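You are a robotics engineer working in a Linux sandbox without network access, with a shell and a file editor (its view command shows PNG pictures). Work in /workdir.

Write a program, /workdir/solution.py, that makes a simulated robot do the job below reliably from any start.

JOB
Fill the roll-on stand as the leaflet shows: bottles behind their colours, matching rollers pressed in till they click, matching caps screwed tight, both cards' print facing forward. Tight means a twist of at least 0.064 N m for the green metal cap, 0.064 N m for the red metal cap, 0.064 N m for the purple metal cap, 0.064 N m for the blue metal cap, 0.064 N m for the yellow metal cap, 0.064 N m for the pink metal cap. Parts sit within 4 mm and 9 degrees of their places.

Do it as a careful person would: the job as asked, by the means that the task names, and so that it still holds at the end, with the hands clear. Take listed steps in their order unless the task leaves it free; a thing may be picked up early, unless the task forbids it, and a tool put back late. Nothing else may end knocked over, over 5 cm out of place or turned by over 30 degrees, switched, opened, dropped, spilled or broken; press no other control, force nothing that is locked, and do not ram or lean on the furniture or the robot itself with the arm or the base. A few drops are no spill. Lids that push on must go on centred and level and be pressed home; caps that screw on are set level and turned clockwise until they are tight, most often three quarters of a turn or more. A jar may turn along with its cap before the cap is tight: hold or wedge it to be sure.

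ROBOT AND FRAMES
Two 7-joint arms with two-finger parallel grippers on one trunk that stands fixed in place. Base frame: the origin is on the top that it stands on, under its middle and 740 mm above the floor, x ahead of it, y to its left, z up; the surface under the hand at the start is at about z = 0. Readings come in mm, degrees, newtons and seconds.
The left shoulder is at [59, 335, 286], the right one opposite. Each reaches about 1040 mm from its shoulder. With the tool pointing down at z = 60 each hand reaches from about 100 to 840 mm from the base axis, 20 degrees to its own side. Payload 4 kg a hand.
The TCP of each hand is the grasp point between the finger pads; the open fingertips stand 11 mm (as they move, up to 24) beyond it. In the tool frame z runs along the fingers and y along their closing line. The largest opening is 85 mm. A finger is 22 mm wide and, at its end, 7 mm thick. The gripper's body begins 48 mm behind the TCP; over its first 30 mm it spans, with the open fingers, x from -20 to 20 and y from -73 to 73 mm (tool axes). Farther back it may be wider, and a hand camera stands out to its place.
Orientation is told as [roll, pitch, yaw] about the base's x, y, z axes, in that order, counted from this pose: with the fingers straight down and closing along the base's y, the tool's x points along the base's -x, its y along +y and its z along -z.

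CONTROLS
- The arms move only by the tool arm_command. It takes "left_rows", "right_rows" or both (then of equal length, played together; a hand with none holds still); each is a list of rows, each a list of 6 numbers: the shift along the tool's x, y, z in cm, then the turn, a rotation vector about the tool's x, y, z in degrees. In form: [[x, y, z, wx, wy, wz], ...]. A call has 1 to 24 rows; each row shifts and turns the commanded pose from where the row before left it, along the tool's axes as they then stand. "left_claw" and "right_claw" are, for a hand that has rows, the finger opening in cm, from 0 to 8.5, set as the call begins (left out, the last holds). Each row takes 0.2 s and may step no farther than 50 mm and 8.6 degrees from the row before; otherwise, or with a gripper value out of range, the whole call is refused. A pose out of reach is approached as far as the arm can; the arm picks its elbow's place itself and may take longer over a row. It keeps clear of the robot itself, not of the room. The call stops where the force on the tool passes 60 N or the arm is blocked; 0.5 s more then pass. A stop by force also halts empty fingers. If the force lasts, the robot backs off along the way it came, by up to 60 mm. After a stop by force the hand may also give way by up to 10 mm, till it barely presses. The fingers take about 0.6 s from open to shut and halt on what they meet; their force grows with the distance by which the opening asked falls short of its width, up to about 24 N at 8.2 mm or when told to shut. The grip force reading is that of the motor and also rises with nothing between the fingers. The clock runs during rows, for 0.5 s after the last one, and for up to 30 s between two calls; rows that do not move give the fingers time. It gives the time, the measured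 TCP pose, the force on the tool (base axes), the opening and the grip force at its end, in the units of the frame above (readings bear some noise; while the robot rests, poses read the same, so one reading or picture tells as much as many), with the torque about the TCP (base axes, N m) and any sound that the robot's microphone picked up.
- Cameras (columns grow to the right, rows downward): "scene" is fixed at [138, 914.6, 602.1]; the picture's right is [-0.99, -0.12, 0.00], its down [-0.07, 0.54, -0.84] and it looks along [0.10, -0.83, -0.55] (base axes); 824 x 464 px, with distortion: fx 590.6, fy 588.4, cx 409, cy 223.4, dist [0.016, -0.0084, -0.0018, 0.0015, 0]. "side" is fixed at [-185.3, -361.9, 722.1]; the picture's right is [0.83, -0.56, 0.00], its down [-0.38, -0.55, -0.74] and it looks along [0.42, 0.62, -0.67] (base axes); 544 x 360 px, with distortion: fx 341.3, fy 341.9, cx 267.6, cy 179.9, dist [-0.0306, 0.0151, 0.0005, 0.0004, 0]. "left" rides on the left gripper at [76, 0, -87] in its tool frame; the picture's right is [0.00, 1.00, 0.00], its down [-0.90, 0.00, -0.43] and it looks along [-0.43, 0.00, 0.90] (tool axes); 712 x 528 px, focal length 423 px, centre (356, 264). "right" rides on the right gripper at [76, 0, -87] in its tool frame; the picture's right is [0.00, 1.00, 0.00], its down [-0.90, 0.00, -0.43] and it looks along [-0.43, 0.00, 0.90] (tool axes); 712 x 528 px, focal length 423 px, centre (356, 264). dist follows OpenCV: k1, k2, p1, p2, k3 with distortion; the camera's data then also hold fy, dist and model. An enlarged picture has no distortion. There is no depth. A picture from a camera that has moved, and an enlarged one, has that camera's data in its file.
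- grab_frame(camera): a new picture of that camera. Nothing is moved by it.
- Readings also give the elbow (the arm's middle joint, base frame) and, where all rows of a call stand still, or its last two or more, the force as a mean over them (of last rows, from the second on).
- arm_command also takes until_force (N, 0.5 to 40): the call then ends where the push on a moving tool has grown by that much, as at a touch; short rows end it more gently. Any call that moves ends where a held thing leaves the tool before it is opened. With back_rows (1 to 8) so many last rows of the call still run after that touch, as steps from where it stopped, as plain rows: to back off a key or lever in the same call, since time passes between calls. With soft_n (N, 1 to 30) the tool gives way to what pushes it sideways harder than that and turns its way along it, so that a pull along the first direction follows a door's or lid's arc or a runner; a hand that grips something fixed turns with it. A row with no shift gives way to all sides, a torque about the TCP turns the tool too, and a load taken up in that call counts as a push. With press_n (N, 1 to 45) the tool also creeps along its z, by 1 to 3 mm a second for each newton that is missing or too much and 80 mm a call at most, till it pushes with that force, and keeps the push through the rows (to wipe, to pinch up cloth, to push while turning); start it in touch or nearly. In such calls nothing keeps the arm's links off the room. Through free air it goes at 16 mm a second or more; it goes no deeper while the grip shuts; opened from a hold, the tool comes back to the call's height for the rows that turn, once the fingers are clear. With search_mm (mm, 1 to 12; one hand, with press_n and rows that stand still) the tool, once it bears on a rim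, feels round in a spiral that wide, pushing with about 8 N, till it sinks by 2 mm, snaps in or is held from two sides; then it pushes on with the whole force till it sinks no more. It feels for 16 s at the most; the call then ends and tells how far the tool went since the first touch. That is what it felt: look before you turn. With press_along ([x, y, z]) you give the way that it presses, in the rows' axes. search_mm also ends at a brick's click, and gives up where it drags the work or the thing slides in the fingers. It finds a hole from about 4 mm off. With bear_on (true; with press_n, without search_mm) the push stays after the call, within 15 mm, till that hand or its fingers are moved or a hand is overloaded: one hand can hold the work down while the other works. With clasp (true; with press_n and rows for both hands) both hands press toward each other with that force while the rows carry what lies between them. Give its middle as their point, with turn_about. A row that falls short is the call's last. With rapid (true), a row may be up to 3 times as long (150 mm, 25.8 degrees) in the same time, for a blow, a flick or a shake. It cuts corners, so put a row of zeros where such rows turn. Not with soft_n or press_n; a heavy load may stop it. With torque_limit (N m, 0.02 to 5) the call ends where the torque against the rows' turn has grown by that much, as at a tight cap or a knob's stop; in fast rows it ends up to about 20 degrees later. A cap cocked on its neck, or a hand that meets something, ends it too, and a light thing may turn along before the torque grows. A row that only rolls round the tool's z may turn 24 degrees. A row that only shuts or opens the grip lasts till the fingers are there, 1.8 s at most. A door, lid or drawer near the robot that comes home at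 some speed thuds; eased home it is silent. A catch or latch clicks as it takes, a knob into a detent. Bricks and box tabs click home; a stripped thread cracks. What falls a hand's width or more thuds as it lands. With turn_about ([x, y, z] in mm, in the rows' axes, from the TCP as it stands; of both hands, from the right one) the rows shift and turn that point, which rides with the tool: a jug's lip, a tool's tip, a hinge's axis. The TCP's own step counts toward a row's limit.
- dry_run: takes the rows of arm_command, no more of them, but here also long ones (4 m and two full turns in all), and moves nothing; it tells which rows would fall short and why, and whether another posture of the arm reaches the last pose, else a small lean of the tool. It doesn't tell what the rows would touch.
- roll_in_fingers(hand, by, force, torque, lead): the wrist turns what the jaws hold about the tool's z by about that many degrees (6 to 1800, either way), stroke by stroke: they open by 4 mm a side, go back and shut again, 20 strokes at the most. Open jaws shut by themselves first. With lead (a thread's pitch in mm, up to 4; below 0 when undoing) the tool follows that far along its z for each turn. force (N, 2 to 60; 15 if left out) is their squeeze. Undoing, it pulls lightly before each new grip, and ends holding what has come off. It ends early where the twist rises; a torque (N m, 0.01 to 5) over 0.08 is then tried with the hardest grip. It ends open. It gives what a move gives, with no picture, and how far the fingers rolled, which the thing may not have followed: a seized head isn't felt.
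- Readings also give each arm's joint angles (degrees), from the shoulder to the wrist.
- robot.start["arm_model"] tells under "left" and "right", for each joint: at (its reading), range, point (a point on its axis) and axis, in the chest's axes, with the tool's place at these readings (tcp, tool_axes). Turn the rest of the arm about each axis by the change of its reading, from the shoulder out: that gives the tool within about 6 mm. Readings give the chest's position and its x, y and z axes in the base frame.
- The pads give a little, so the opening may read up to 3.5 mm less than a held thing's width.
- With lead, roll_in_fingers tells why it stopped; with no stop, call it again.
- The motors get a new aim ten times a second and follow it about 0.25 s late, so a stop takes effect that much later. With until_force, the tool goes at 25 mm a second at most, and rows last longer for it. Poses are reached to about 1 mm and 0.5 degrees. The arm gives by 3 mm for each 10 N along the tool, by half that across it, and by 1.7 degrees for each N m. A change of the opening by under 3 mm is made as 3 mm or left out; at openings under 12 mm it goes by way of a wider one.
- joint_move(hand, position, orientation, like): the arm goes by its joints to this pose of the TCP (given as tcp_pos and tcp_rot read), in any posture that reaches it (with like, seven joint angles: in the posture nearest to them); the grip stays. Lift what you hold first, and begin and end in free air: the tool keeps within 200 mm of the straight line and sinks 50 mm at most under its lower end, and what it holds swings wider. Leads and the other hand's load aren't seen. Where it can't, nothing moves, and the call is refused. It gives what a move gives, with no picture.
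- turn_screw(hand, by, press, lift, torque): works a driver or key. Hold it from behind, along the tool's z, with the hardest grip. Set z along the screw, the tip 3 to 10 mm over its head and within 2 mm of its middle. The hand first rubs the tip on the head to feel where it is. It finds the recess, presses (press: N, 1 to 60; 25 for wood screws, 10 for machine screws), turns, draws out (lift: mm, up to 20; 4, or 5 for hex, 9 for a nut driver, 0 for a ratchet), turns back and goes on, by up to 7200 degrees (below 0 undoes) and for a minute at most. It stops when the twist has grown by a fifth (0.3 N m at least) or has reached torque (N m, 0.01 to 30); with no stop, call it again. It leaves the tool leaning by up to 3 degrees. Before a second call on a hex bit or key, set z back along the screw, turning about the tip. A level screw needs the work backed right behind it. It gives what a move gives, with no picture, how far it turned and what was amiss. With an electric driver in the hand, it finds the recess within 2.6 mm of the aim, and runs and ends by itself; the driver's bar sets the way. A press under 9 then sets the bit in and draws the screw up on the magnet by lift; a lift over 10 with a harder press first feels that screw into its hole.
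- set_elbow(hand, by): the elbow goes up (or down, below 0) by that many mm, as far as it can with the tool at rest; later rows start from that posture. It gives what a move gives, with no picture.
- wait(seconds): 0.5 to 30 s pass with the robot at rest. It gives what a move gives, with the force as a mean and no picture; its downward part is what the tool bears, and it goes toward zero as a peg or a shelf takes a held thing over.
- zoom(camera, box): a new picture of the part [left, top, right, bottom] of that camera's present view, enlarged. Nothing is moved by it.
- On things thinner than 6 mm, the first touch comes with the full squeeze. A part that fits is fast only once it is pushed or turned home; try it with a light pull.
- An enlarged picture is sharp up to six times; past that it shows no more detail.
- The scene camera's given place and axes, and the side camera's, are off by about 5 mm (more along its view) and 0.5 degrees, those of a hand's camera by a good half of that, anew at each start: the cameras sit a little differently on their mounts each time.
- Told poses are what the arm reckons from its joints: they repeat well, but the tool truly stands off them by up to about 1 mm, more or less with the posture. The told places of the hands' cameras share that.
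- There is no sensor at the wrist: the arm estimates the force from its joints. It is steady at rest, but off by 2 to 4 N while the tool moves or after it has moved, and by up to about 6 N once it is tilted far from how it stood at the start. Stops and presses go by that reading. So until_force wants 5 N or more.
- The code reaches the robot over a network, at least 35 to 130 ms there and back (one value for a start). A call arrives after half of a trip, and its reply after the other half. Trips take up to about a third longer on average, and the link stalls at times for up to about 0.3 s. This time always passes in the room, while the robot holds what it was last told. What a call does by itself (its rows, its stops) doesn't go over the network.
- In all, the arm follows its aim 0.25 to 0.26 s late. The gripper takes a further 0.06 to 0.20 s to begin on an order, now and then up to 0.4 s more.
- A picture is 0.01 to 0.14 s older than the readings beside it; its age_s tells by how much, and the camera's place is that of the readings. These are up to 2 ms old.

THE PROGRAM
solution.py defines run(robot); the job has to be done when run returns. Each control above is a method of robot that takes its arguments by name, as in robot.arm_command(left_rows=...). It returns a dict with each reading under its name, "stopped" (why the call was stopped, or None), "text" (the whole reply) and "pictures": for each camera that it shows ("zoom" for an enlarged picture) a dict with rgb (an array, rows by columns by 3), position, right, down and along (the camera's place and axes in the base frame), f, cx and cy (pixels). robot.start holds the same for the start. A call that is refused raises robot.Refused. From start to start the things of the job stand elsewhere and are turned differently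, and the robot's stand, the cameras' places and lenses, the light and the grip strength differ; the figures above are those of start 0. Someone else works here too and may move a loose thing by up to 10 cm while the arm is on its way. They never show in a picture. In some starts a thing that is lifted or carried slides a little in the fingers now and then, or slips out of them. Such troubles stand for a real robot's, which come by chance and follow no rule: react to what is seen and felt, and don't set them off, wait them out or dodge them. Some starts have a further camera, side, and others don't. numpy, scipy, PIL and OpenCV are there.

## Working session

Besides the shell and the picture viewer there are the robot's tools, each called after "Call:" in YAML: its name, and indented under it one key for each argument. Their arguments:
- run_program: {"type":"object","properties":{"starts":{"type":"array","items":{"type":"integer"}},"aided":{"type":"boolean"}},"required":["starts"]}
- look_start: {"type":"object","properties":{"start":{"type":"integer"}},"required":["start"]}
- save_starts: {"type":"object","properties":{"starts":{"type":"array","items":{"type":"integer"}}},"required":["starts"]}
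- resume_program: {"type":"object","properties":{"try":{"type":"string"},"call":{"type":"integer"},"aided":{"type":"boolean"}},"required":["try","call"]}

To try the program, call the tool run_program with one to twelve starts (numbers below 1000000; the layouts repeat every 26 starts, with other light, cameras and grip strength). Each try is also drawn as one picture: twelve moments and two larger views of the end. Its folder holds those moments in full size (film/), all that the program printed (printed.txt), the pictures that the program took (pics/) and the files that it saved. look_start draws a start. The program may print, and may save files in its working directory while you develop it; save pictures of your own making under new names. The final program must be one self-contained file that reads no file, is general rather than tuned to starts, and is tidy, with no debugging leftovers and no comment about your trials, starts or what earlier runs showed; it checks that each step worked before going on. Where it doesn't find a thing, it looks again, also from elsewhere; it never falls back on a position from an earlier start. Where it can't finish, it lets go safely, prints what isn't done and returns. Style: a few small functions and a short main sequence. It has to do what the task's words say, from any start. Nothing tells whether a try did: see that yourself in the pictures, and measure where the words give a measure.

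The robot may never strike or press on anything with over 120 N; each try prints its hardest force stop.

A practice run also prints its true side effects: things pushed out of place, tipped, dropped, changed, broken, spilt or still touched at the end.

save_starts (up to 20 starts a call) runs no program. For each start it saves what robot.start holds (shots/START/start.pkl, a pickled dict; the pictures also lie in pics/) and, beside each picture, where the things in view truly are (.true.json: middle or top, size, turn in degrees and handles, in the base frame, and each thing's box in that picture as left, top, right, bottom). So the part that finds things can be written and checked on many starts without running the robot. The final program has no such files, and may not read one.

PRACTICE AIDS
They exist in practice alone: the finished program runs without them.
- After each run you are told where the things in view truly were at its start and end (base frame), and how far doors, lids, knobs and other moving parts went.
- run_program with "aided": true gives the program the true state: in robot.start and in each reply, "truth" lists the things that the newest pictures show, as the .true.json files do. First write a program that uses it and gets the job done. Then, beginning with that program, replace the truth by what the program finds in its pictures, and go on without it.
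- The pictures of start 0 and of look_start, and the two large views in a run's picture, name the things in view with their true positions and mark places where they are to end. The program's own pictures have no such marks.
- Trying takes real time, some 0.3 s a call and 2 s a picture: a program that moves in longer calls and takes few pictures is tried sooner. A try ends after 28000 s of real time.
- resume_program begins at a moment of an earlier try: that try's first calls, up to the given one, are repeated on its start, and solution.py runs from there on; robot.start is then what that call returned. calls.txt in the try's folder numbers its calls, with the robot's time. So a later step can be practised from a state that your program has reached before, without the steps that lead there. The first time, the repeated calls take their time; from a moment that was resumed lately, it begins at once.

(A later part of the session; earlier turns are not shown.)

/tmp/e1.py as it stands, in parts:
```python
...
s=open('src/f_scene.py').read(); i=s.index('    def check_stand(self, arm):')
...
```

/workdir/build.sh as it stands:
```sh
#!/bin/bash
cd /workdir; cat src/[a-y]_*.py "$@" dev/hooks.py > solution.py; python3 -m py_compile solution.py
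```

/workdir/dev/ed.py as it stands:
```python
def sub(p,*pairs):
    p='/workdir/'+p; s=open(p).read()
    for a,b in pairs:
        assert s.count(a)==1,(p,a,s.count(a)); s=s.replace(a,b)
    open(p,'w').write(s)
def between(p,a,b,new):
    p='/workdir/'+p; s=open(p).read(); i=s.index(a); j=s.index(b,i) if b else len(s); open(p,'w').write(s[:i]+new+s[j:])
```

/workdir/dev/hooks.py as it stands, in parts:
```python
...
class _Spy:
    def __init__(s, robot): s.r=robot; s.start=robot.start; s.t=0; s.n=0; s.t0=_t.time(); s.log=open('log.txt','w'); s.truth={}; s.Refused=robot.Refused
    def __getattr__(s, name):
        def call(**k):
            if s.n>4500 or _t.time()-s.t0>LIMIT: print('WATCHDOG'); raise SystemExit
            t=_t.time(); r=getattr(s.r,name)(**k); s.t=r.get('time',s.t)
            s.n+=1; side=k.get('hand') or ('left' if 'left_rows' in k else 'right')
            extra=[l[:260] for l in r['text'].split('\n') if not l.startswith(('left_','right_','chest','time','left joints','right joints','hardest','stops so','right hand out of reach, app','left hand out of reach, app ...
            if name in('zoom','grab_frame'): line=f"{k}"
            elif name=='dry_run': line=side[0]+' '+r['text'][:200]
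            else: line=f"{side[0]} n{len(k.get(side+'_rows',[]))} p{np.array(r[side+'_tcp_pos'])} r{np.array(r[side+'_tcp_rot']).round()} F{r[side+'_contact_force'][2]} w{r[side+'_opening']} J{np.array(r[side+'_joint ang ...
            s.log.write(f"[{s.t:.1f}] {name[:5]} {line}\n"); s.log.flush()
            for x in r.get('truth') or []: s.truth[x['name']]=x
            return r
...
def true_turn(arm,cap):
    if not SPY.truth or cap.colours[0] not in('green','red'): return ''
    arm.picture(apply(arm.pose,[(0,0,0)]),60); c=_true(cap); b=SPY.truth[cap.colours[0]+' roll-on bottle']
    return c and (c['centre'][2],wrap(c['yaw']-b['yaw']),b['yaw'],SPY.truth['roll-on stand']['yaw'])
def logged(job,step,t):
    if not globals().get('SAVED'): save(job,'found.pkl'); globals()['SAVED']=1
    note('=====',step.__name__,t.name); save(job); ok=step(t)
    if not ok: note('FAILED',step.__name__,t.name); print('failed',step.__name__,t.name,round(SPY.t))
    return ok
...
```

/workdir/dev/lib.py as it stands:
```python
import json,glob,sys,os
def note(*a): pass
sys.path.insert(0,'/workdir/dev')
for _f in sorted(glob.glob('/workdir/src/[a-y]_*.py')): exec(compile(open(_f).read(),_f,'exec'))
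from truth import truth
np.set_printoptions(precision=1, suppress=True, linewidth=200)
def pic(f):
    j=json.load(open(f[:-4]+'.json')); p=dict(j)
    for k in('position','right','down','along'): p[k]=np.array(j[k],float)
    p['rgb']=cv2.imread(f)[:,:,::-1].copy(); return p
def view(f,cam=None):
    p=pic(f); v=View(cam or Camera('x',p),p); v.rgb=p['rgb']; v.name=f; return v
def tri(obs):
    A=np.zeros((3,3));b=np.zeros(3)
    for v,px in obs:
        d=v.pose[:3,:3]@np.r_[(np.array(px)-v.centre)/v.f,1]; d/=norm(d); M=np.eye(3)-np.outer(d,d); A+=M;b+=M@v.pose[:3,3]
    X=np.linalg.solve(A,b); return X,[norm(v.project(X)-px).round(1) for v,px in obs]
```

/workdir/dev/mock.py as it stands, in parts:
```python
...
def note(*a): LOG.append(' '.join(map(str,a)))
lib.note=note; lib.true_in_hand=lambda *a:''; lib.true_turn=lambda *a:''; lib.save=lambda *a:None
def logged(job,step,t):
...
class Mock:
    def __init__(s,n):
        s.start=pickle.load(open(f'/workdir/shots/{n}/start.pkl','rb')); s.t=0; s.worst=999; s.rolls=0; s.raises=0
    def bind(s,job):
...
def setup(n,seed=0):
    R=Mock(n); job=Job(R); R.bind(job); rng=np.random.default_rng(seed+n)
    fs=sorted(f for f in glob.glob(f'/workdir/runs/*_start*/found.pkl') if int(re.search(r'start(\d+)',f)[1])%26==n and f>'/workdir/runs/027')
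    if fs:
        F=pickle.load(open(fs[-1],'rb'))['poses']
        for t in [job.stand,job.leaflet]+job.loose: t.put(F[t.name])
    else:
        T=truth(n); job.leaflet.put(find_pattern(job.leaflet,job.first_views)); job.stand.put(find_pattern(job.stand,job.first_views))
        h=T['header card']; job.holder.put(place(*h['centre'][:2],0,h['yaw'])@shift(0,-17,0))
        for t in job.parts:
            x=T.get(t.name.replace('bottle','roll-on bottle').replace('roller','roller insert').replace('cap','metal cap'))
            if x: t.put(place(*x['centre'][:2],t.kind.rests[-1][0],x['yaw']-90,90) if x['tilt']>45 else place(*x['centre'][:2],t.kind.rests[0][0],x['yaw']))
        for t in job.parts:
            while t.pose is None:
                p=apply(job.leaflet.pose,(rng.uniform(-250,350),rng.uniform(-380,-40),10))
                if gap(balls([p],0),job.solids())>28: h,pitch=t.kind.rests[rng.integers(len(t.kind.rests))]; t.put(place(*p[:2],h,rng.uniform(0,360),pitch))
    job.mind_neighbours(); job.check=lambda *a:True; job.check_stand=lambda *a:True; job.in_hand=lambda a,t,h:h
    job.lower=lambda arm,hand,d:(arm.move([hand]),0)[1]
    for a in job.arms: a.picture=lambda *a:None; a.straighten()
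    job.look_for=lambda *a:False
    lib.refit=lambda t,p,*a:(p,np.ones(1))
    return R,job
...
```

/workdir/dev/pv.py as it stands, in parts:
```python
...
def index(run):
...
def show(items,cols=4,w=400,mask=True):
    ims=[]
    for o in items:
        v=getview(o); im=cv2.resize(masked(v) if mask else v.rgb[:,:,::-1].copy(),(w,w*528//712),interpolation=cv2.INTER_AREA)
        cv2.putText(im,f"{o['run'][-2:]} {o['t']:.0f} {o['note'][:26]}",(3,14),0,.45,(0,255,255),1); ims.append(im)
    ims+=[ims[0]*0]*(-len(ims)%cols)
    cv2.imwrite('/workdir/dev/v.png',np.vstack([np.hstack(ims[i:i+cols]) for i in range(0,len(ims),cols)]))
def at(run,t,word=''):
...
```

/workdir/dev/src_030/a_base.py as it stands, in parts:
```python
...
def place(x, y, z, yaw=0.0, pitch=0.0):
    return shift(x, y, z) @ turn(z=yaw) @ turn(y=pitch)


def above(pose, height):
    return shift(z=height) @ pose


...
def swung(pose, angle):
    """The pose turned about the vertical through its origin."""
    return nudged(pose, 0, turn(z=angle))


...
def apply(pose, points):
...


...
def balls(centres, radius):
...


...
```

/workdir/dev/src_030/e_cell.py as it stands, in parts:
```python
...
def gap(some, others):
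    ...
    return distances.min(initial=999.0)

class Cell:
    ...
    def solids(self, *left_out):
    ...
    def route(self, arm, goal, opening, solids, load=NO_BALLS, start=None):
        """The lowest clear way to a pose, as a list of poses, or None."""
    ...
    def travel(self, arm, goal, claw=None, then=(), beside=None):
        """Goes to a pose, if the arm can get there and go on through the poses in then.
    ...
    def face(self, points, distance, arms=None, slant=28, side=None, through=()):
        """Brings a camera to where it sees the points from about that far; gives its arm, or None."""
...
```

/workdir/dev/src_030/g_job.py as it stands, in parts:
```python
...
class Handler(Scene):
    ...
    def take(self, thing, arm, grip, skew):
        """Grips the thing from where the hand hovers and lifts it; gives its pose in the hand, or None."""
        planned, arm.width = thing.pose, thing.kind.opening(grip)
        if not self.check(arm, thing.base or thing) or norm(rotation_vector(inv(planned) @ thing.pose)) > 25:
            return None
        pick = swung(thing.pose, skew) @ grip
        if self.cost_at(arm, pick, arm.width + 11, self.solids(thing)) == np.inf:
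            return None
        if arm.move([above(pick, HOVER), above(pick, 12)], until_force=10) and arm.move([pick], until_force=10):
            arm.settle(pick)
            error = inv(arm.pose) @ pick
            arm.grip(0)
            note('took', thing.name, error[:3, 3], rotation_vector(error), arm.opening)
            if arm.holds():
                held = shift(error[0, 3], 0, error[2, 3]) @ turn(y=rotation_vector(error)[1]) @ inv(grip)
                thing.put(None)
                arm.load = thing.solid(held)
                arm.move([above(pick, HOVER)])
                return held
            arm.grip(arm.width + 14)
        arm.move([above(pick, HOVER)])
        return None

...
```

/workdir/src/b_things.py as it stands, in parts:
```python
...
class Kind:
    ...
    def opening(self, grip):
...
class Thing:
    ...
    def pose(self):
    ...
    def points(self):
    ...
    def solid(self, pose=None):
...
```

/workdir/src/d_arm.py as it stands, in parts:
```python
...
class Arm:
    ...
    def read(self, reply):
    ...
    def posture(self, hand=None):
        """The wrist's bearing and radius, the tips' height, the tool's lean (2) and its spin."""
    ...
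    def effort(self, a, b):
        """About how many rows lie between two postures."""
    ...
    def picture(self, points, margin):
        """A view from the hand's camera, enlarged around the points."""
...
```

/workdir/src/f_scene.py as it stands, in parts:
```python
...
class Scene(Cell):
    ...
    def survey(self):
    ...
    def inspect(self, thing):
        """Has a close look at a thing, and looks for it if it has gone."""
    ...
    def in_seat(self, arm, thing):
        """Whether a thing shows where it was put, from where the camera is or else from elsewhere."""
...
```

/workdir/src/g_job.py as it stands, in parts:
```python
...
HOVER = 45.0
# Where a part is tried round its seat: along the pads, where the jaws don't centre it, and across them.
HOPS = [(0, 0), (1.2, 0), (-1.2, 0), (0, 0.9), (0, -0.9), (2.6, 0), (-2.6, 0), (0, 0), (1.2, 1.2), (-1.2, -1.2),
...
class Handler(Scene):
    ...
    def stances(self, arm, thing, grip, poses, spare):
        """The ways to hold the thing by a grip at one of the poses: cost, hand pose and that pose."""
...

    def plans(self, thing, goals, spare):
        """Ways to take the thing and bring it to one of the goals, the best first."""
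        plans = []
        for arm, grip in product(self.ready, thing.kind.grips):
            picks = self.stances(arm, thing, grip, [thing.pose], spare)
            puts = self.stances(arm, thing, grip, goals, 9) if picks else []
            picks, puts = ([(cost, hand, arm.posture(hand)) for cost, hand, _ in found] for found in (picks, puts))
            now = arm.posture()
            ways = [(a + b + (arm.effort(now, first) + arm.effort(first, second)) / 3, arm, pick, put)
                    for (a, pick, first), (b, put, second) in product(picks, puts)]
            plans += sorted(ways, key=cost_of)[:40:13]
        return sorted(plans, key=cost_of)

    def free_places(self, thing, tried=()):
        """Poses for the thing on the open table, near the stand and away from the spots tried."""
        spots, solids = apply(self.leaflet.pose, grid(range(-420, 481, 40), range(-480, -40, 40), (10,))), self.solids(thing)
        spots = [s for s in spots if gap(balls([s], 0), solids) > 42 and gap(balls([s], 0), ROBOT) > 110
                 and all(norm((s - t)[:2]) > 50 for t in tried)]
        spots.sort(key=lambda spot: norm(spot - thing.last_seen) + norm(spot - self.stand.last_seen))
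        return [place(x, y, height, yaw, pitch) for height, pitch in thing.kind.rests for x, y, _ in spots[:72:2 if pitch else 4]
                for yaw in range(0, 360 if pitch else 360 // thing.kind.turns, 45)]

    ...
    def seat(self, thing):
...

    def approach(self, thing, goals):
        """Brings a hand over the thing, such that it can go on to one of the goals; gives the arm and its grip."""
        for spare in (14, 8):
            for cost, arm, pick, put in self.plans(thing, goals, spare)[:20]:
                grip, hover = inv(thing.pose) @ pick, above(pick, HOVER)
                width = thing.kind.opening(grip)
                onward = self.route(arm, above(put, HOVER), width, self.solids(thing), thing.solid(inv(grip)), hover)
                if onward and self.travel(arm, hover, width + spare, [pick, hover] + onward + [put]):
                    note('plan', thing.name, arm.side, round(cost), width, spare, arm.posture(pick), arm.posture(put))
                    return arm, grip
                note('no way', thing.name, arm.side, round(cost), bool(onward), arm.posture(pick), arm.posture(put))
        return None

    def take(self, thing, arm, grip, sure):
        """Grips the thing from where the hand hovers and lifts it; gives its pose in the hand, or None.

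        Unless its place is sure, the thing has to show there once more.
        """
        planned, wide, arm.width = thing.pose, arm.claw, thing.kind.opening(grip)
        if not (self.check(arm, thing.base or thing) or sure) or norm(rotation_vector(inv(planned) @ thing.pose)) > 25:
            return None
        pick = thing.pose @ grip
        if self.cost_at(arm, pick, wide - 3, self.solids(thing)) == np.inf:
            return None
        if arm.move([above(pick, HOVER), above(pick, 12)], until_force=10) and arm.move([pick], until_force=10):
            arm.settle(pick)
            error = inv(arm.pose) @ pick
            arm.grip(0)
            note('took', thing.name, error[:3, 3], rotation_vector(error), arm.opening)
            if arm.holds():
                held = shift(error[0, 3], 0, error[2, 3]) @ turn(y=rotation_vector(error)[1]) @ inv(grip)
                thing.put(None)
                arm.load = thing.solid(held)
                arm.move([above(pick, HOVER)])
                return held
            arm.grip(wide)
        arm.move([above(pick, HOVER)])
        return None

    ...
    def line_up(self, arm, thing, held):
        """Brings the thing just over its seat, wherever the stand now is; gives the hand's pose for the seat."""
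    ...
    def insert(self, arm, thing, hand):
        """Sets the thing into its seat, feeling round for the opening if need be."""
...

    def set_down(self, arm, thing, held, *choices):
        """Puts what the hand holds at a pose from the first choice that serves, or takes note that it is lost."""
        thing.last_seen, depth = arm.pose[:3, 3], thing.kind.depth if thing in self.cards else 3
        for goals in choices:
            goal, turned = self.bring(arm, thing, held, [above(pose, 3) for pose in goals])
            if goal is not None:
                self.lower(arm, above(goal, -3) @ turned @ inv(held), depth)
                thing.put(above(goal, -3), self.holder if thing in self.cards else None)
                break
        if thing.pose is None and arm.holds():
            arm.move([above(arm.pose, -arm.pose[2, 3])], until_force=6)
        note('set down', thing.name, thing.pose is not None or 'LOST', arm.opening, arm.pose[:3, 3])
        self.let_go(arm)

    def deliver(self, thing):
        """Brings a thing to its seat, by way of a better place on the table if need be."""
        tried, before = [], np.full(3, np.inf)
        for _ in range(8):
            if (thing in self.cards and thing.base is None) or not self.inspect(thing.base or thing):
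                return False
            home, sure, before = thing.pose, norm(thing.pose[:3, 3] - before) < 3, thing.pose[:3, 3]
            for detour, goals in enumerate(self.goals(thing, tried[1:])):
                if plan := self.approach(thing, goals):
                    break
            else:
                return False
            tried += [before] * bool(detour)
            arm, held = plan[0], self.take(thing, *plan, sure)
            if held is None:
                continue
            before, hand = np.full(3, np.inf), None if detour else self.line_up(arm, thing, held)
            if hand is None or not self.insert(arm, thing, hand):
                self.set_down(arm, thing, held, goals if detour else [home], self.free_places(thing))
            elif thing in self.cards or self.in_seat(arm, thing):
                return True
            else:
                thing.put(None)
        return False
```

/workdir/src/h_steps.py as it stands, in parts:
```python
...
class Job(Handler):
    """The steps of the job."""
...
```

```bash
cd /workdir; python3 - <<'E'
import sys; sys.path.insert(0,'/workdir/dev')
from ed import *
sub('dev/hooks.py',("s.n+=1; side","s.last=r if 'left_moment' in r else getattr(s,'last',None); s.n+=1; side"),("s.truth={};","s.truth={}; s.last=None;"))
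sub('dev/mock.py',("lib.save=lambda *a:None","lib.save=lambda *a:None; lib.moment=lambda *a:''; lib.TILTS=(0,-18,-27); lib.PUSH=5; lib.LAST=.1"),
("s.start=pickle","s.Refused=KeyError; s.start=pickle"),
("job.look_for=lambda *a:False","job.look_for=lambda *a:False; job.in_seat=lambda *a:True"))
E
./build.sh; cd dev; export OMP_NUM_THREADS=1; (timeout 500 python3 mock.py 17 10 > /tmp/m1.txt 2>&1 & timeout 500 python3 mock.py 21 9 > /tmp/m2.txt 2>&1; wait); cat /tmp/m1.txt /tmp/m2.txt | cut -c1-300; grep -h "^screw\|no swing" /tmp/mock{17,21,10,9}.log | tr '\n' ';'
```

```text
17 bad ["the purple roller isn't set on", "the purple roller isn't pressed in", "the purple cap isn't set on", "the purple cap isn't screwed tight"] t 972 worst 34 plans 24 noway 0 dry 0 limit 0 raises 24 cpu 84
Traceback (most recent call last):
  File "/workdir/dev/mock.py", line 94, in <module>
    LOG.clear(); t=time.time(); lib.refit=refit; R,job=setup(n); b=io.StringIO()
                                                       ~~~~~^^^
  File "/workdir/dev/mock.py", line 76, in setup
    T=truth(n); job.leaflet.put(find_pattern(job.leaflet,job.first_views)); job.stand.put(find_pattern(job.stand,job.first_views))
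                                ~~~~~~~~~~~~^^^^^^^^^^^^^^^^^^^^^^^^^^^^^
  File "/workdir/src/c_vision.py", line 139, in find_pattern
    spots = [view.spots(colour, mark[2]) for colour, mark in zip(COLOURS, marks)]
                                                             ~~~^^^^^^^^^^^^^^^^
TypeError: 'Thing' object is not iterable
21 bad ["the red bottle isn't set in", "the red roller isn't set on", "the red roller isn't pressed in", "the red cap isn't set on", "the red cap isn't screwed tight"] t 901 worst 51 plans 22 noway 0 dry 0 limit 0 raises 19 cpu 57
Traceback (most recent call last):
  File "/workdir/dev/mock.py", line 94, in <module>
    LOG.clear(); t=time.time(); lib.refit=refit; R,job=setup(n); b=io.StringIO()
                                                       ~~~~~^^^
  File "/workdir/dev/mock.py", line 76, in setup
    T=truth(n); job.leaflet.put(find_pattern(job.leaflet,job.first_views)); job.stand.put(find_pattern(job.stand,job.first_views))
                                ~~~~~~~~~~~~^^^^^^^^^^^^^^^^^^^^^^^^^^^^^
  File "/workdir/src/c_vision.py", line 139, in find_pattern
    spots = [view.spots(colour, mark[2]) for colour, mark in zip(COLOURS, marks)]
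                                                             ~~~^^^^^^^^^^^^^^^^
TypeError: 'Thing' object is not iterable
screw green cap left 10 0;screw red cap right 5 -18;screw blue cap left 10 0;screw yellow cap left 10 0;screw pink cap right 10 -18;screw green cap right 10 -18;screw purple cap right 10 0;screw blue cap right 7 -18;screw yellow cap right 10 -18;screw pink cap right 10 0;screw green cap left 9;screw red cap right 9;screw purple cap right 9;screw blue cap left 9;screw pink cap right 9;screw green cap right 9;screw red cap right 9;screw purple cap right 9;screw blue cap right 9;screw yellow cap right 9;screw pink cap right 9;
```

```bash
cd /workdir/dev; export OMP_NUM_THREADS=1; sed -i 's/job.leaflet.put(find_pattern(job.leaflet/job.leaflet.put(find_by_colours(job.leaflet/; s/job.stand.put(find_pattern(job.stand/job.stand.put(find_by_colours(job.stand/' mock.py; cat why.py | head -30; cat > w2.py <<'E'
from mock import *
for n,name in ((17,'purple roller'),(21,'red bottle'),(21,'pink bottle')):
    R,job=setup(n); t={x.name:x for x in job.things}[name]
    print(n,name,t.pose[:3,3],'axis',t.pose[:3,2].round(2),'bench',apply(inv(job.leaflet.pose),t.pose[:3,3]),'r',norm(t.pose[:2,3]-(60,-330)).round(),norm(t.pose[:2,3]-(60,330)).round(), 'near',[(x.name,round(gap(x.solid(),t.solid()))) for x in job.things if x is not t and gap(x.solid(),t.solid())<60], round(gap(job.fixed,t.solid())))
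    for sk in (0,5,-5,10,-10,15,-15,20,-20):
        o=[]
        for arm in job.arms:
            for gi,g in enumerate(t.kind.grips):
                for sp in (14,8):
                    s=job.stances(arm,t,g,[swung(t.pose,sk)],sp)
                    if s: o.append((arm.side[0],gi,sp,round(min(map(cost_of,s))))); break
        print('  ',sk,o)
E
timeout 200 python3 w2.py
```

```text
from mock import *
from collections import Counter
def why(job,arm,hand,op,left,extra=None):
    if arm.elbow_for(hand) is None: return (-999,'reach')
    if max(abs(arm.posture(hand)[5]),abs(arm.twist(hand)))>163: return (-999,'spin')
    best=[]
    for t in job.things+[None]+['x']*(extra is not None):
        if t in left or (isinstance(t,Thing) and t.pose is None): continue
        best.append((round(min(job.clearance(arm,above(hand,h),op,job.fixed if t is None else extra if t=='x' else t.solid()) for h in(0,20,45))),'robot' if t is None else 'busy' if t=='x' else t.name))
    b=min(best); return b if b[0]>-999 else (-999,'floor/reach')
def tell(job,t,pose=None):
    print(t.name,t.pose[:3,3].round(),'bench',apply(inv(job.leaflet.pose),t.pose[:3,3]).round(),'axis',t.pose[:3,2])
    for arm in job.arms:
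        r=[]
        for gi,g in enumerate(t.kind.grips):
            for i in range(t.kind.turns):
                h=(t.pose if pose is None else pose)@turn(z=360*i/t.kind.turns)@g
                if abs(h[2,1])<.2 and h[2,2]<-.5: r.append((*why(job,arm,h,t.kind.opening(g)+14,[t]),gi))
        print('  ',arm.side,sorted(r)[::-1][:4],dict(Counter(x[1] for x in r if x[0]==-999)))
if __name__=='__main__':
    for a in sys.argv[1:]:
        n,name=a.split(':'); lib.refit=refit; R,job=setup(int(n)); t=[t for t in job.things if t.name==name.replace('_',' ')][0]
        for x in job.parts+job.cards:
            if x is t: break
            x.put(job.seat(x),job.stand)
        print(n,end=' '); tell(job,t); print('   stand',job.stand.pose[:2,3],round(bearing(job.stand.pose[:3,0])))
17 purple roller [ 414.6 -435.6    6.2] axis [-1.   0.1  0. ] bench [ 67.7 -41.2   5.2] r 370.0 844.0 near [('leaflet', 32), ('green roller', 58)] 309
   0 []
   5 [('r', 7, 14, 23)]
   -5 []
   10 [('r', 7, 14, 21)]
   -10 [('r', 12, 14, 26), ('r', 13, 14, 42), ('l', 1, 14, 32)]
   15 [('r', 7, 14, 18)]
   -15 [('r', 12, 14, 14), ('r', 13, 14, 30), ('l', 1, 14, 29)]
   20 [('r', 7, 14, 16)]
   -20 [('r', 12, 14, 11), ('r', 13, 14, 27), ('l', 1, 14, 26), ('l', 2, 14, 29)]Traceback (most recent call last):
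  File "/workdir/dev/w2.py", line 4, in <module>
    print(n,name,t.pose[:3,3],'axis',t.pose[:3,2].round(2),'bench',apply(inv(job.leaflet.pose),t.pose[:3,3]),'r',norm(t.pose[:2,3]-(60,-330)).round(),norm(t.pose[:2,3]-(60,330)).round(), 'near',[(x.name,round(gap(x.solid(),t.solid()))) for x in job.things if x is not t and gap(x.solid(),t.solid())<60], round(gap(job.fixed,t.solid())))
                 ~~~~~~^^^^^^
TypeError: 'NoneType' object is not subscriptable
```

```bash
cd /workdir; cat > /tmp/e3.py <<'E'
import sys; sys.path.insert(0,'dev')
from ed import *
between('src/g_job.py','    def plans(self, thing, goals, spare):','    def free_places(','''    def plans(self, thing, picks, goals):
        """Ways to take the thing by one of the picks and bring it to one of the goals, the best first."""
        plans = []
        for arm, grip, stances in picks:
            now, puts = arm.posture(), self.stances(arm, thing, grip, goals, 9)
            stances, puts = ([(cost, hand, arm.posture(hand)) for cost, hand, _ in found] for found in (stances, puts))
            ways = [(a + b + (arm.effort(now, first) + arm.effort(first, second)) / 3, arm, pick, put)
                    for (a, pick, first), (b, put, second) in product(stances, puts)]
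            plans += sorted(ways, key=cost_of)[:40:13]
        return sorted(plans, key=cost_of)

''')
between('src/g_job.py','    def approach(self, thing, goals):','    def take(','''    def approach(self, thing, tried):
        """Brings a hand over the thing such that it can go on to a goal; gives the arm, its grip, the skew and the goals."""
        for spare, skew in LEEWAYS if abs(thing.pose[2, 2]) < 0.5 else LEEWAYS[:2]:
            pose = swung(thing.pose, skew)
            picks = [(arm, grip, stances) for arm, grip in product(self.ready, thing.kind.grips)
                     if (stances := self.stances(arm, thing, grip, [pose], spare))]
            for goals in self.goals(thing, tried) if picks else ():
                for cost, arm, pick, put in self.plans(thing, picks, goals)[:20]:
                    grip, hover = inv(pose) @ pick, above(pick, HOVER)
                    width = thing.kind.opening(grip)
                    onward = self.route(arm, above(put, HOVER), width, self.solids(thing), thing.solid(inv(grip)), hover)
                    if onward and self.travel(arm, hover, width + spare, [pick, hover] + onward + [put]):
                        note('plan', thing.name, arm.side, round(cost), width, spare, skew, len(goals), arm.posture(pick), arm.posture(put))
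                        return arm, grip, skew, goals
                    note('no way', thing.name, arm.side, round(cost), bool(onward), arm.posture(pick), arm.posture(put))
        return None

''')
sub('src/g_job.py',('def take(self, thing, arm, grip, sure):','def take(self, thing, arm, grip, skew, sure):'),
('pick = thing.pose @ grip\n','pick = swung(thing.pose, skew) @ grip\n'),
('''# Where a part is tried''','''# How much wider than a part the jaws open, and how far askew they may take one that lies: they turn it as they shut.
LEEWAYS = [(14, 0), (8, 0), (14, 6), (14, -6), (14, 12), (14, -12)]
# Where a part is tried'''))
s=open('src/g_job.py').read(); i=s.index('    def deliver(self, thing):')
open('src/g_job.py','w').write(s[:i]+'''    def deliver(self, thing):
        """Brings a thing to its seat, by way of a better place on the table if need be."""
        tried, missed_at = [], np.inf
        for _ in range(8):
            lost_card = thing in self.cards and thing.base is None
            if lost_card or not self.inspect(thing.base or thing) or not (plan := self.approach(thing, tried[1:])):
                return False
            (arm, grip, skew, goals), home = plan, thing.pose
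            held = self.take(thing, arm, grip, skew, sure=norm(home[:3, 3] - missed_at) < 3)
            missed_at = home[:3, 3] if held is None else np.inf
            if held is None:
                continue
            if not np.allclose(goals[0], self.seat(thing)):
                tried.append(home[:3, 3])
                self.set_down(arm, thing, held, goals)
            elif (hand := self.line_up(arm, thing, held)) is None or not self.insert(arm, thing, hand):
                self.set_down(arm, thing, held, [home])
            elif thing in self.cards or self.in_seat(arm, thing):
                return True
            else:
                thing.put(None)
        return False


''')
sub('src/g_job.py',('''def set_down(self, arm, thing, held, *choices):
        """Puts what the hand holds at a pose from the first choice that serves, or takes note that it is lost."""''',
'''def set_down(self, arm, thing, held, wished):
        """Puts what the hand holds at one of the poses wished or at a free one, or takes note that it is lost."""'''),
('for goals in choices:','for goals in (wished, self.free_places(thing)):'))
sub('dev/mock.py',("        for t in [job.stand,job.leaflet]+job.loose: t.put(F[t.name])\n","""        for t in [job.stand,job.leaflet]+job.loose: t.put(F[t.name])
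        for t in job.parts:
            while t.pose is None:
                p=apply(job.leaflet.pose,(rng.uniform(-250,350),rng.uniform(-380,-40),10))
                if gap(balls([p],0),job.solids())>28: h,pitch=t.kind.rests[rng.integers(len(t.kind.rests))]; t.put(place(*p[:2],h,rng.uniform(0,360),pitch))
"""))
E
python3 /tmp/e3.py; ./build.sh; cd dev; export OMP_NUM_THREADS=1; (timeout 500 python3 mock.py 17 10 > /tmp/m1.txt 2>&1 & timeout 500 python3 mock.py 21 9 > /tmp/m2.txt 2>&1; wait); cat /tmp/m1.txt /tmp/m2.txt | cut -c1-300; grep -h "^screw\|no swing" /tmp/mock{17,21,10,9}.log | tr '\n' ';'; grep "^plan" /tmp/mock21.log | cut -c1-60 | grep -i "pink b"
```

```text
17 bad [] t 1111 worst 34 plans 27 noway 0 dry 0 limit 0 raises 28 cpu 81
10 bad [] t 1051 worst 51 plans 26 noway 0 dry 0 limit 0 raises 25 cpu 82
21 bad [] t 1077 worst 20 plans 27 noway 1 dry 0 limit 0 raises 24 cpu 71
9 bad [] t 1035 worst 46 plans 25 noway 0 dry 0 limit 0 raises 30 cpu 67
screw green cap left 10 0;screw red cap right 5 -18;screw purple cap right 10 0;screw blue cap left 10 0;screw yellow cap left 10 0;screw pink cap right 10 -18;screw green cap right 10 -18;screw red cap right 10 0;screw purple cap right 10 0;screw blue cap right 7 -18;screw yellow cap right 10 -18;screw pink cap right 10 0;screw green cap right 10 0;screw red cap right 10 0;screw purple cap right 10 0;screw blue cap left 10 0;screw yellow cap left 10 0;screw pink cap right 10 0;screw green cap right 10 0;screw red cap right 10 0;screw purple cap right 10 0;screw blue cap right 10 0;screw yellow cap right 10 0;screw pink cap right 10 0;plan pink bottle right 31 20 14 0 1 [-25.5 267.4  37.8  29. 
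```

```bash
cd /workdir; cat > dev/e31.py <<'E'
LIMIT=1500
def run(robot):
    global TILTS,PUSH,LAST
    job=Job(robot); job.survey()
    for step,things in ((job.deliver,job.bottles),(job.deliver,job.rollers),(job.press,job.rollers),(job.deliver,job.caps)):
        for t in things[:2]: logged(job,step,t) or logged(job,step,t)
    k=int(abs(job.stand.pose[0,3])*7)%3
    for i,cap in enumerate(job.caps[:2]):
        TILTS=(0,-18,-27) if i==0 else (-18,-27); PUSH=(3,5,7)[(k+i)%3]; LAST=0.1
        note('variant',PUSH,LAST)
        logged(job,job.screw,cap); note('end',true_turn(job.arms[0],cap))
    job.face(job.stand.points(), 400, slant=35, through=job.things).picture(job.stand.points(), 90)
E
./build.sh dev/e31.py
```

```text
(no output)
```

Call:
run_program:
  starts: [17,21,10,23,24,25]
  aided: true

```text
start 17: the program ran to its end; ended at 736 s after 563 calls; force stops 0; side effects: none; picture: runs/031_start17/film.png
truly, at the start (base frame, mm): roll-on stand middle [249.0, -342.0, 16.0], turned -87.0 degrees; green roll-on bottle middle [291.0, -224.0, 34.0], turned -96.0 degrees; red roll-on bottle middle [239.0, -211.0, 34.0], turned -77.0 degrees; purple roll-on bottle middle [101.0, -178.0, 34.0], turned -71.0 degrees; blue roll-on bottle middle [94.0, -105.0, 34.0], turned 84.0 degrees; yellow roll-on bottle middle [143.0, -291.0, 34.0], turned -87.0 degrees; pink roll-on bottle middle [180.0, -224.0, 34.0], turned -93.0 degrees; header card middle [409.0, -261.0, 80.0], turned -90.0 degrees; price card middle [375.0, -261.0, 32.0], turned -90.0 degrees; green roller insert middle [358.0, -379.0, 6.0], turned -163.0 degrees; red roller insert middle [122.0, -613.0, 6.0], turned 40.0 degrees; purple roller insert middle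 [417.0, -435.0, 6.0], turned 84.0 degrees; blue roller insert middle [426.0, -521.0, 6.0], turned 136.0 degrees; yellow roller insert middle [260.0, -680.0, 6.0], turned 148.0 degrees; pink roller insert middle [404.0, -604.0, 6.0], turned -36.0 degrees; green metal cap middle [169.0, -645.0, 9.0], turned 121.0 degrees
truly, at the end (base frame, mm): roll-on stand middle [251.0, -343.0, 16.0], turned -87.0 degrees; green roll-on bottle middle [274.0, -294.0, 42.0], turned -89.0 degrees; red roll-on bottle middle [277.0, -342.0, 42.0], turned -2.0 degrees; purple roll-on bottle middle [101.0, -178.0, 34.0], turned -71.0 degrees; blue roll-on bottle middle [94.0, -105.0, 34.0], turned 84.0 degrees; yellow roll-on bottle middle [143.0, -291.0, 34.0], turned -87.0 degrees; pink roll-on bottle middle [180.0, -224.0, 34.0], turned -93.0 degrees; header card middle [409.0, -261.0, 80.0], turned -90.0 degrees; price card middle [375.0, -261.0, 32.0], turned -90.0 degrees; green roller insert middle [274.0, -294.0, 78.0], turned -176.0 degrees; red roller insert middle [277.0, -342.0, 78.0], turned 73.0 degrees; purple roller insert middle [417.0, -435.0, 6.0], turned 84.0 degrees; blue roller insert middle [426.0, -521.0, 6.0], turned 136.0 degrees; yellow roller insert middle [260.0, -680.0, 6.0], turned 148.0 degrees; pink roller insert middle [404.0, -604.0, 6.0], turned -36.0 degrees; green metal cap middle [274.0, -294.0, 80.0], turned 104.0 degrees
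real 810 cpu 55

start 21: the program ran to its end; ended at 831 s after 725 calls; force stops 0; side effects: none; picture: runs/031_start21/film.png
truly, at the start (base frame, mm): roll-on stand middle [211.0, -487.0, 16.0], turned -97.0 degrees; green roll-on bottle middle [323.0, -412.0, 34.0], turned -53.0 degrees; red roll-on bottle middle [85.0, -223.0, 34.0], turned -111.0 degrees; purple roll-on bottle middle [46.0, -426.0, 34.0], turned -68.0 degrees; blue roll-on bottle middle [9.0, -262.0, 34.0], turned -55.0 degrees; yellow roll-on bottle middle [172.0, -370.0, 34.0], turned -96.0 degrees; pink roll-on bottle middle [194.0, -287.0, 34.0], turned -59.0 degrees; header card middle [327.0, -267.0, 80.0], turned -99.0 degrees; price card middle [294.0, -262.0, 32.0], turned -99.0 degrees; green roller insert middle [371.0, -454.0, 6.0], turned -97.0 degrees; red roller insert middle [108.0, -524.0, 6.0], turned -157.0 degrees; purple roller insert middle [332.0, -536.0, 6.0], turned -72.0 degrees; blue roller insert middle [75.0, -708.0, 6.0], turned -65.0 degrees; yellow roller insert middle [276.0, -810.0, 6.0], turned 112.0 degrees; pink roller insert middle [370.0, -735.0, 6.0], turned -130.0 degrees; green metal cap middle [209.0, -815.0, 9.0], turned 179.0 degrees
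truly, at the end (base frame, mm): roll-on stand middle [214.0, -490.0, 16.0], turned -99.0 degrees; green roll-on bottle middle [247.0, -446.0, 42.0], turned -103.0 degrees; red roll-on bottle middle [239.0, -493.0, 42.0], turned 168.0 degrees; purple roll-on bottle middle [46.0, -426.0, 34.0], turned -68.0 degrees; blue roll-on bottle middle [9.0, -262.0, 34.0], turned -55.0 degrees; yellow roll-on bottle middle [172.0, -370.0, 34.0], turned -96.0 degrees; pink roll-on bottle middle [194.0, -287.0, 34.0], turned -59.0 degrees; header card middle [327.0, -267.0, 80.0], turned -99.0 degrees; price card middle [294.0, -262.0, 32.0], turned -99.0 degrees; green roller insert middle [247.0, -446.0, 78.0], turned 123.0 degrees; red roller insert middle [239.0, -493.0, 78.0], turned 167.0 degrees; purple roller insert middle [332.0, -536.0, 6.0], turned -72.0 degrees; blue roller insert middle [75.0, -708.0, 6.0], turned -65.0 degrees; yellow roller insert middle [276.0, -810.0, 6.0], turned 112.0 degrees; pink roller insert middle [370.0, -735.0, 6.0], turned -130.0 degrees; green metal cap middle [247.0, -446.0, 80.0], turned -27.0 degrees
real 958 cpu 135

start 10: the program ran to its end; ended at 969 s after 933 calls; force stops 0; side effects: none; picture: runs/031_start10/film.png
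truly, at the start (base frame, mm): roll-on stand middle [282.0, -322.0, 16.0], turned -71.0 degrees; green roll-on bottle middle [326.0, -190.0, 34.0], turned -99.0 degrees; red roll-on bottle middle [189.0, -101.0, 34.0], turned -89.0 degrees; purple roll-on bottle middle [139.0, -153.0, 34.0], turned -85.0 degrees; blue roll-on bottle middle [147.0, -89.0, 34.0], turned -75.0 degrees; yellow roll-on bottle middle [162.0, -232.0, 34.0], turned -63.0 degrees; pink roll-on bottle middle [268.0, -153.0, 34.0], turned -52.0 degrees; header card middle [464.0, -224.0, 80.0], turned -84.0 degrees; price card middle [430.0, -227.0, 32.0], turned -84.0 degrees; green roller insert middle [393.0, -631.0, 6.0], turned -174.0 degrees; red roller insert middle [470.0, -352.0, 6.0], turned -14.0 degrees; purple roller insert middle [311.0, -651.0, 6.0], turned -35.0 degrees; blue roller insert middle [476.0, -419.0, 6.0], turned 162.0 degrees; yellow roller insert middle [473.0, -505.0, 6.0], turned 179.0 degrees; pink roller insert middle [205.0, -448.0, 6.0], turned -37.0 degrees; green metal cap middle [186.0, -496.0, 15.0], turned -122.0 degrees
truly, at the end (base frame, mm): roll-on stand middle [285.0, -323.0, 16.0], turned -75.0 degrees; green roll-on bottle middle [297.0, -270.0, 42.0], turned -76.0 degrees; red roll-on bottle middle [310.0, -316.0, 42.0], turned -169.0 degrees; purple roll-on bottle middle [139.0, -153.0, 34.0], turned -85.0 degrees; blue roll-on bottle middle [147.0, -89.0, 34.0], turned -75.0 degrees; yellow roll-on bottle middle [162.0, -232.0, 34.0], turned -63.0 degrees; pink roll-on bottle middle [268.0, -153.0, 34.0], turned -52.0 degrees; header card middle [464.0, -224.0, 80.0], turned -84.0 degrees; price card middle [430.0, -227.0, 32.0],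 turned -84.0 degrees; green roller insert middle [330.0, -926.0, 6.0], turned 109.0 degrees; red roller insert middle [310.0, -316.0, 78.0], turned -124.0 degrees; purple roller insert middle [311.0, -651.0, 6.0], turned -35.0 degrees; blue roller insert middle [476.0, -419.0, 6.0], turned 162.0 degrees; yellow roller insert middle [473.0, -505.0, 6.0], turned 179.0 degrees; pink roller insert middle [205.0, -448.0, 6.0], turned -37.0 degrees; green metal cap middle [297.0, -270.0, 80.0], turned -108.0 degrees
failed deliver green roller 310
failed deliver green roller 420
failed press green roller 555
failed press green roller 658
real 1104 cpu 91

start 23: the program ran to its end; ended at 606 s after 460 calls; force stops 0; side effects: none; picture: runs/031_start23/film.png
truly, at the start (base frame, mm): roll-on stand middle [220.0, 131.0, 16.0], turned -92.0 degrees; green roll-on bottle middle [241.0, 256.0, 34.0], turned -98.0 degrees; red roll-on bottle middle [146.0, 385.0, 34.0], turned -88.0 degrees; purple roll-on bottle middle [295.0, 256.0, 34.0], turned -71.0 degrees; blue roll-on bottle middle [186.0, 332.0, 34.0], turned -79.0 degrees; yellow roll-on bottle middle [106.0, 155.0, 34.0], turned -16.0 degrees; pink roll-on bottle middle [246.0, 306.0, 34.0], turned -105.0 degrees; header card middle [404.0, 277.0, 80.0], turned -72.0 degrees; price card middle [372.0, 266.0, 32.0], turned -72.0 degrees; green roller insert middle [326.0, 114.0, 6.0], turned 130.0 degrees; red roller insert middle [407.0, 109.0, 6.0], turned -8.0 degrees; purple roller insert middle [307.0, 5.0, 6.0], turned 95.0 degrees; blue roller insert middle [119.0, -114.0, 6.0], turned 177.0 degrees; yellow roller insert middle [297.0, -240.0, 6.0], turned 43.0 degrees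; pink roller insert middle [139.0, -220.0, 6.0], turned -152.0 degrees; green metal cap middle [192.0, -145.0, 15.0], turned -57.0 degrees
truly, at the end (base frame, mm): roll-on stand middle [223.0, 132.0, 16.0], turned -92.0 degrees; green roll-on bottle middle [251.0, 179.0, 42.0], turned -96.0 degrees; red roll-on bottle middle [249.0, 130.0, 42.0], turned 176.0 degrees; purple roll-on bottle middle [295.0, 256.0, 34.0], turned -71.0 degrees; blue roll-on bottle middle [186.0, 332.0, 34.0], turned -79.0 degrees; yellow roll-on bottle middle [106.0, 155.0, 34.0], turned -16.0 degrees; pink roll-on bottle middle [246.0, 306.0, 34.0], turned -105.0 degrees; header card middle [404.0, 277.0, 80.0], turned -72.0 degrees; price card middle [372.0, 266.0, 32.0], turned -72.0 degrees; green roller insert middle [251.0, 179.0, 78.0], turned -108.0 degrees; red roller insert middle [249.0, 130.0, 78.0], turned -125.0 degrees; purple roller insert middle [307.0, 5.0, 6.0], turned 95.0 degrees; blue roller insert middle [119.0, -114.0, 6.0], turned 177.0 degrees; yellow roller insert middle [297.0, -240.0, 6.0], turned 43.0 degrees; pink roller insert middle [139.0, -220.0, 6.0], turned -152.0 degrees; green metal cap middle [251.0, 179.0, 80.0], turned 11.0 degrees
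real 624 cpu 36

start 24: the program ran to its end; ended at 554 s after 445 calls; force stops 0; side effects: none; picture: runs/031_start24/film.png
truly, at the start (base frame, mm): roll-on stand middle [275.0, 152.0, 16.0], turned -92.0 degrees; green roll-on bottle middle [118.0, 184.0, 34.0], turned -52.0 degrees; red roll-on bottle middle [276.0, 428.0, 34.0], turned -127.0 degrees; purple roll-on bottle middle [116.0, 246.0, 34.0], turned 78.0 degrees; blue roll-on bottle middle [161.0, 422.0, 34.0], turned 114.0 degrees; yellow roll-on bottle middle [268.0, 287.0, 34.0], turned -76.0 degrees; pink roll-on bottle middle [215.0, 362.0, 34.0], turned -62.0 degrees; header card middle [441.0, 237.0, 80.0], turned -90.0 degrees; price card middle [407.0, 237.0, 32.0], turned -90.0 degrees; green roller insert middle [125.0, -13.0, 6.0], turned 132.0 degrees; red roller insert middle [317.0, -151.0, 6.0], turned 105.0 degrees; purple roller insert middle [279.0, -131.0, 6.0], turned -161.0 degrees; blue roller insert middle [332.0, 34.0, 6.0], turned -31.0 degrees; yellow roller insert middle [437.0, 33.0, 6.0], turned 103.0 degrees; pink roller insert middle [145.0, -80.0, 6.0], turned -164.0 degrees; green metal cap middle [179.0, -148.0, 15.0], turned -126.0 degrees
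truly, at the end (base frame, mm): roll-on stand middle [276.0, 151.0, 16.0], turned -93.0 degrees; green roll-on bottle middle [305.0, 198.0, 42.0], turned -97.0 degrees; red roll-on bottle middle [302.0, 150.0, 42.0], turned 173.0 degrees; purple roll-on bottle middle [116.0, 246.0, 34.0], turned 78.0 degrees; blue roll-on bottle middle [161.0, 422.0, 34.0], turned 114.0 degrees; yellow roll-on bottle middle [268.0, 287.0, 34.0], turned -76.0 degrees; pink roll-on bottle middle [215.0, 362.0, 34.0], turned -62.0 degrees; header card middle [441.0, 237.0, 80.0], turned -90.0 degrees; price card middle [407.0, 237.0, 32.0], turned -90.0 degrees; green roller insert middle [305.0, 198.0, 78.0], turned -157.0 degrees; red roller insert middle [302.0, 150.0, 78.0], turned 164.0 degrees; purple roller insert middle [279.0, -131.0, 6.0], turned -161.0 degrees; blue roller insert middle [332.0, 34.0, 6.0], turned -31.0 degrees; yellow roller insert middle [437.0, 33.0, 6.0], turned 103.0 degrees; pink roller insert middle [145.0, -80.0, 6.0], turned -164.0 degrees; green metal cap middle [305.0, 198.0, 80.0], turned -110.0 degrees
real 596 cpu 37

start 25: the program ran to its end; ended at 637 s after 517 calls; force stops 0; side effects: none; picture: runs/031_start25/film.png
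truly, at the start (base frame, mm): roll-on stand middle [252.0, 186.0, 16.0], turned -102.0 degrees; green roll-on bottle middle [423.0, 244.0, 34.0], turned 152.0 degrees; red roll-on bottle middle [282.0, 439.0, 34.0], turned -116.0 degrees; purple roll-on bottle middle [126.0, 278.0, 34.0], turned -110.0 degrees; blue roll-on bottle middle [200.0, 351.0, 34.0], turned 29.0 degrees; yellow roll-on bottle middle [243.0, 319.0, 34.0], turned -72.0 degrees; pink roll-on bottle middle [352.0, 327.0, 34.0], turned -87.0 degrees; header card middle [440.0, 396.0, 80.0], turned -86.0 degrees; price card middle [406.0, 394.0, 32.0], turned -86.0 degrees; green roller insert middle [451.0, 47.0, 6.0], turned 124.0 degrees; red roller insert middle [234.0, -109.0, 6.0], turned 119.0 degrees; purple roller insert middle [137.0, 35.0, 6.0], turned 116.0 degrees; blue roller insert middle [449.0, 125.0, 6.0], turned -94.0 degrees; yellow roller insert middle [317.0, -173.0, 6.0], turned -115.0 degrees; green metal cap middle [171.0, -29.0, 9.0], turned -171.0 degrees; red metal cap middle [182.0, 11.0, 15.0], turned -71.0 degrees
truly, at the end (base frame, mm): roll-on stand middle [253.0, 186.0, 16.0], turned -103.0 degrees; green roll-on bottle middle [289.0, 227.0, 42.0], turned 165.0 degrees; red roll-on bottle middle [278.0, 180.0, 42.0], turned 164.0 degrees; purple roll-on bottle middle [126.0, 278.0, 34.0], turned -110.0 degrees; blue roll-on bottle middle [200.0, 351.0, 34.0], turned 29.0 degrees; yellow roll-on bottle middle [243.0, 319.0, 34.0], turned -72.0 degrees; pink roll-on bottle middle [352.0, 327.0, 34.0], turned -87.0 degrees; header card middle [440.0, 396.0, 80.0], turned -86.0 degrees; price card middle [406.0, 394.0, 32.0], turned -86.0 degrees; green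 roller insert middle [289.0, 227.0, 78.0], turned -109.0 degrees; red roller insert middle [278.0, 180.0, 78.0], turned 176.0 degrees; purple roller insert middle [137.0, 35.0, 6.0], turned 116.0 degrees; blue roller insert middle [449.0, 125.0, 6.0], turned -94.0 degrees; yellow roller insert middle [317.0, -173.0, 6.0], turned -115.0 degrees; green metal cap middle [289.0, 227.0, 80.0], turned 21.0 degrees; red metal cap middle [278.0, 180.0, 80.0], turned -20.0 degrees
real 703 cpu 57
```

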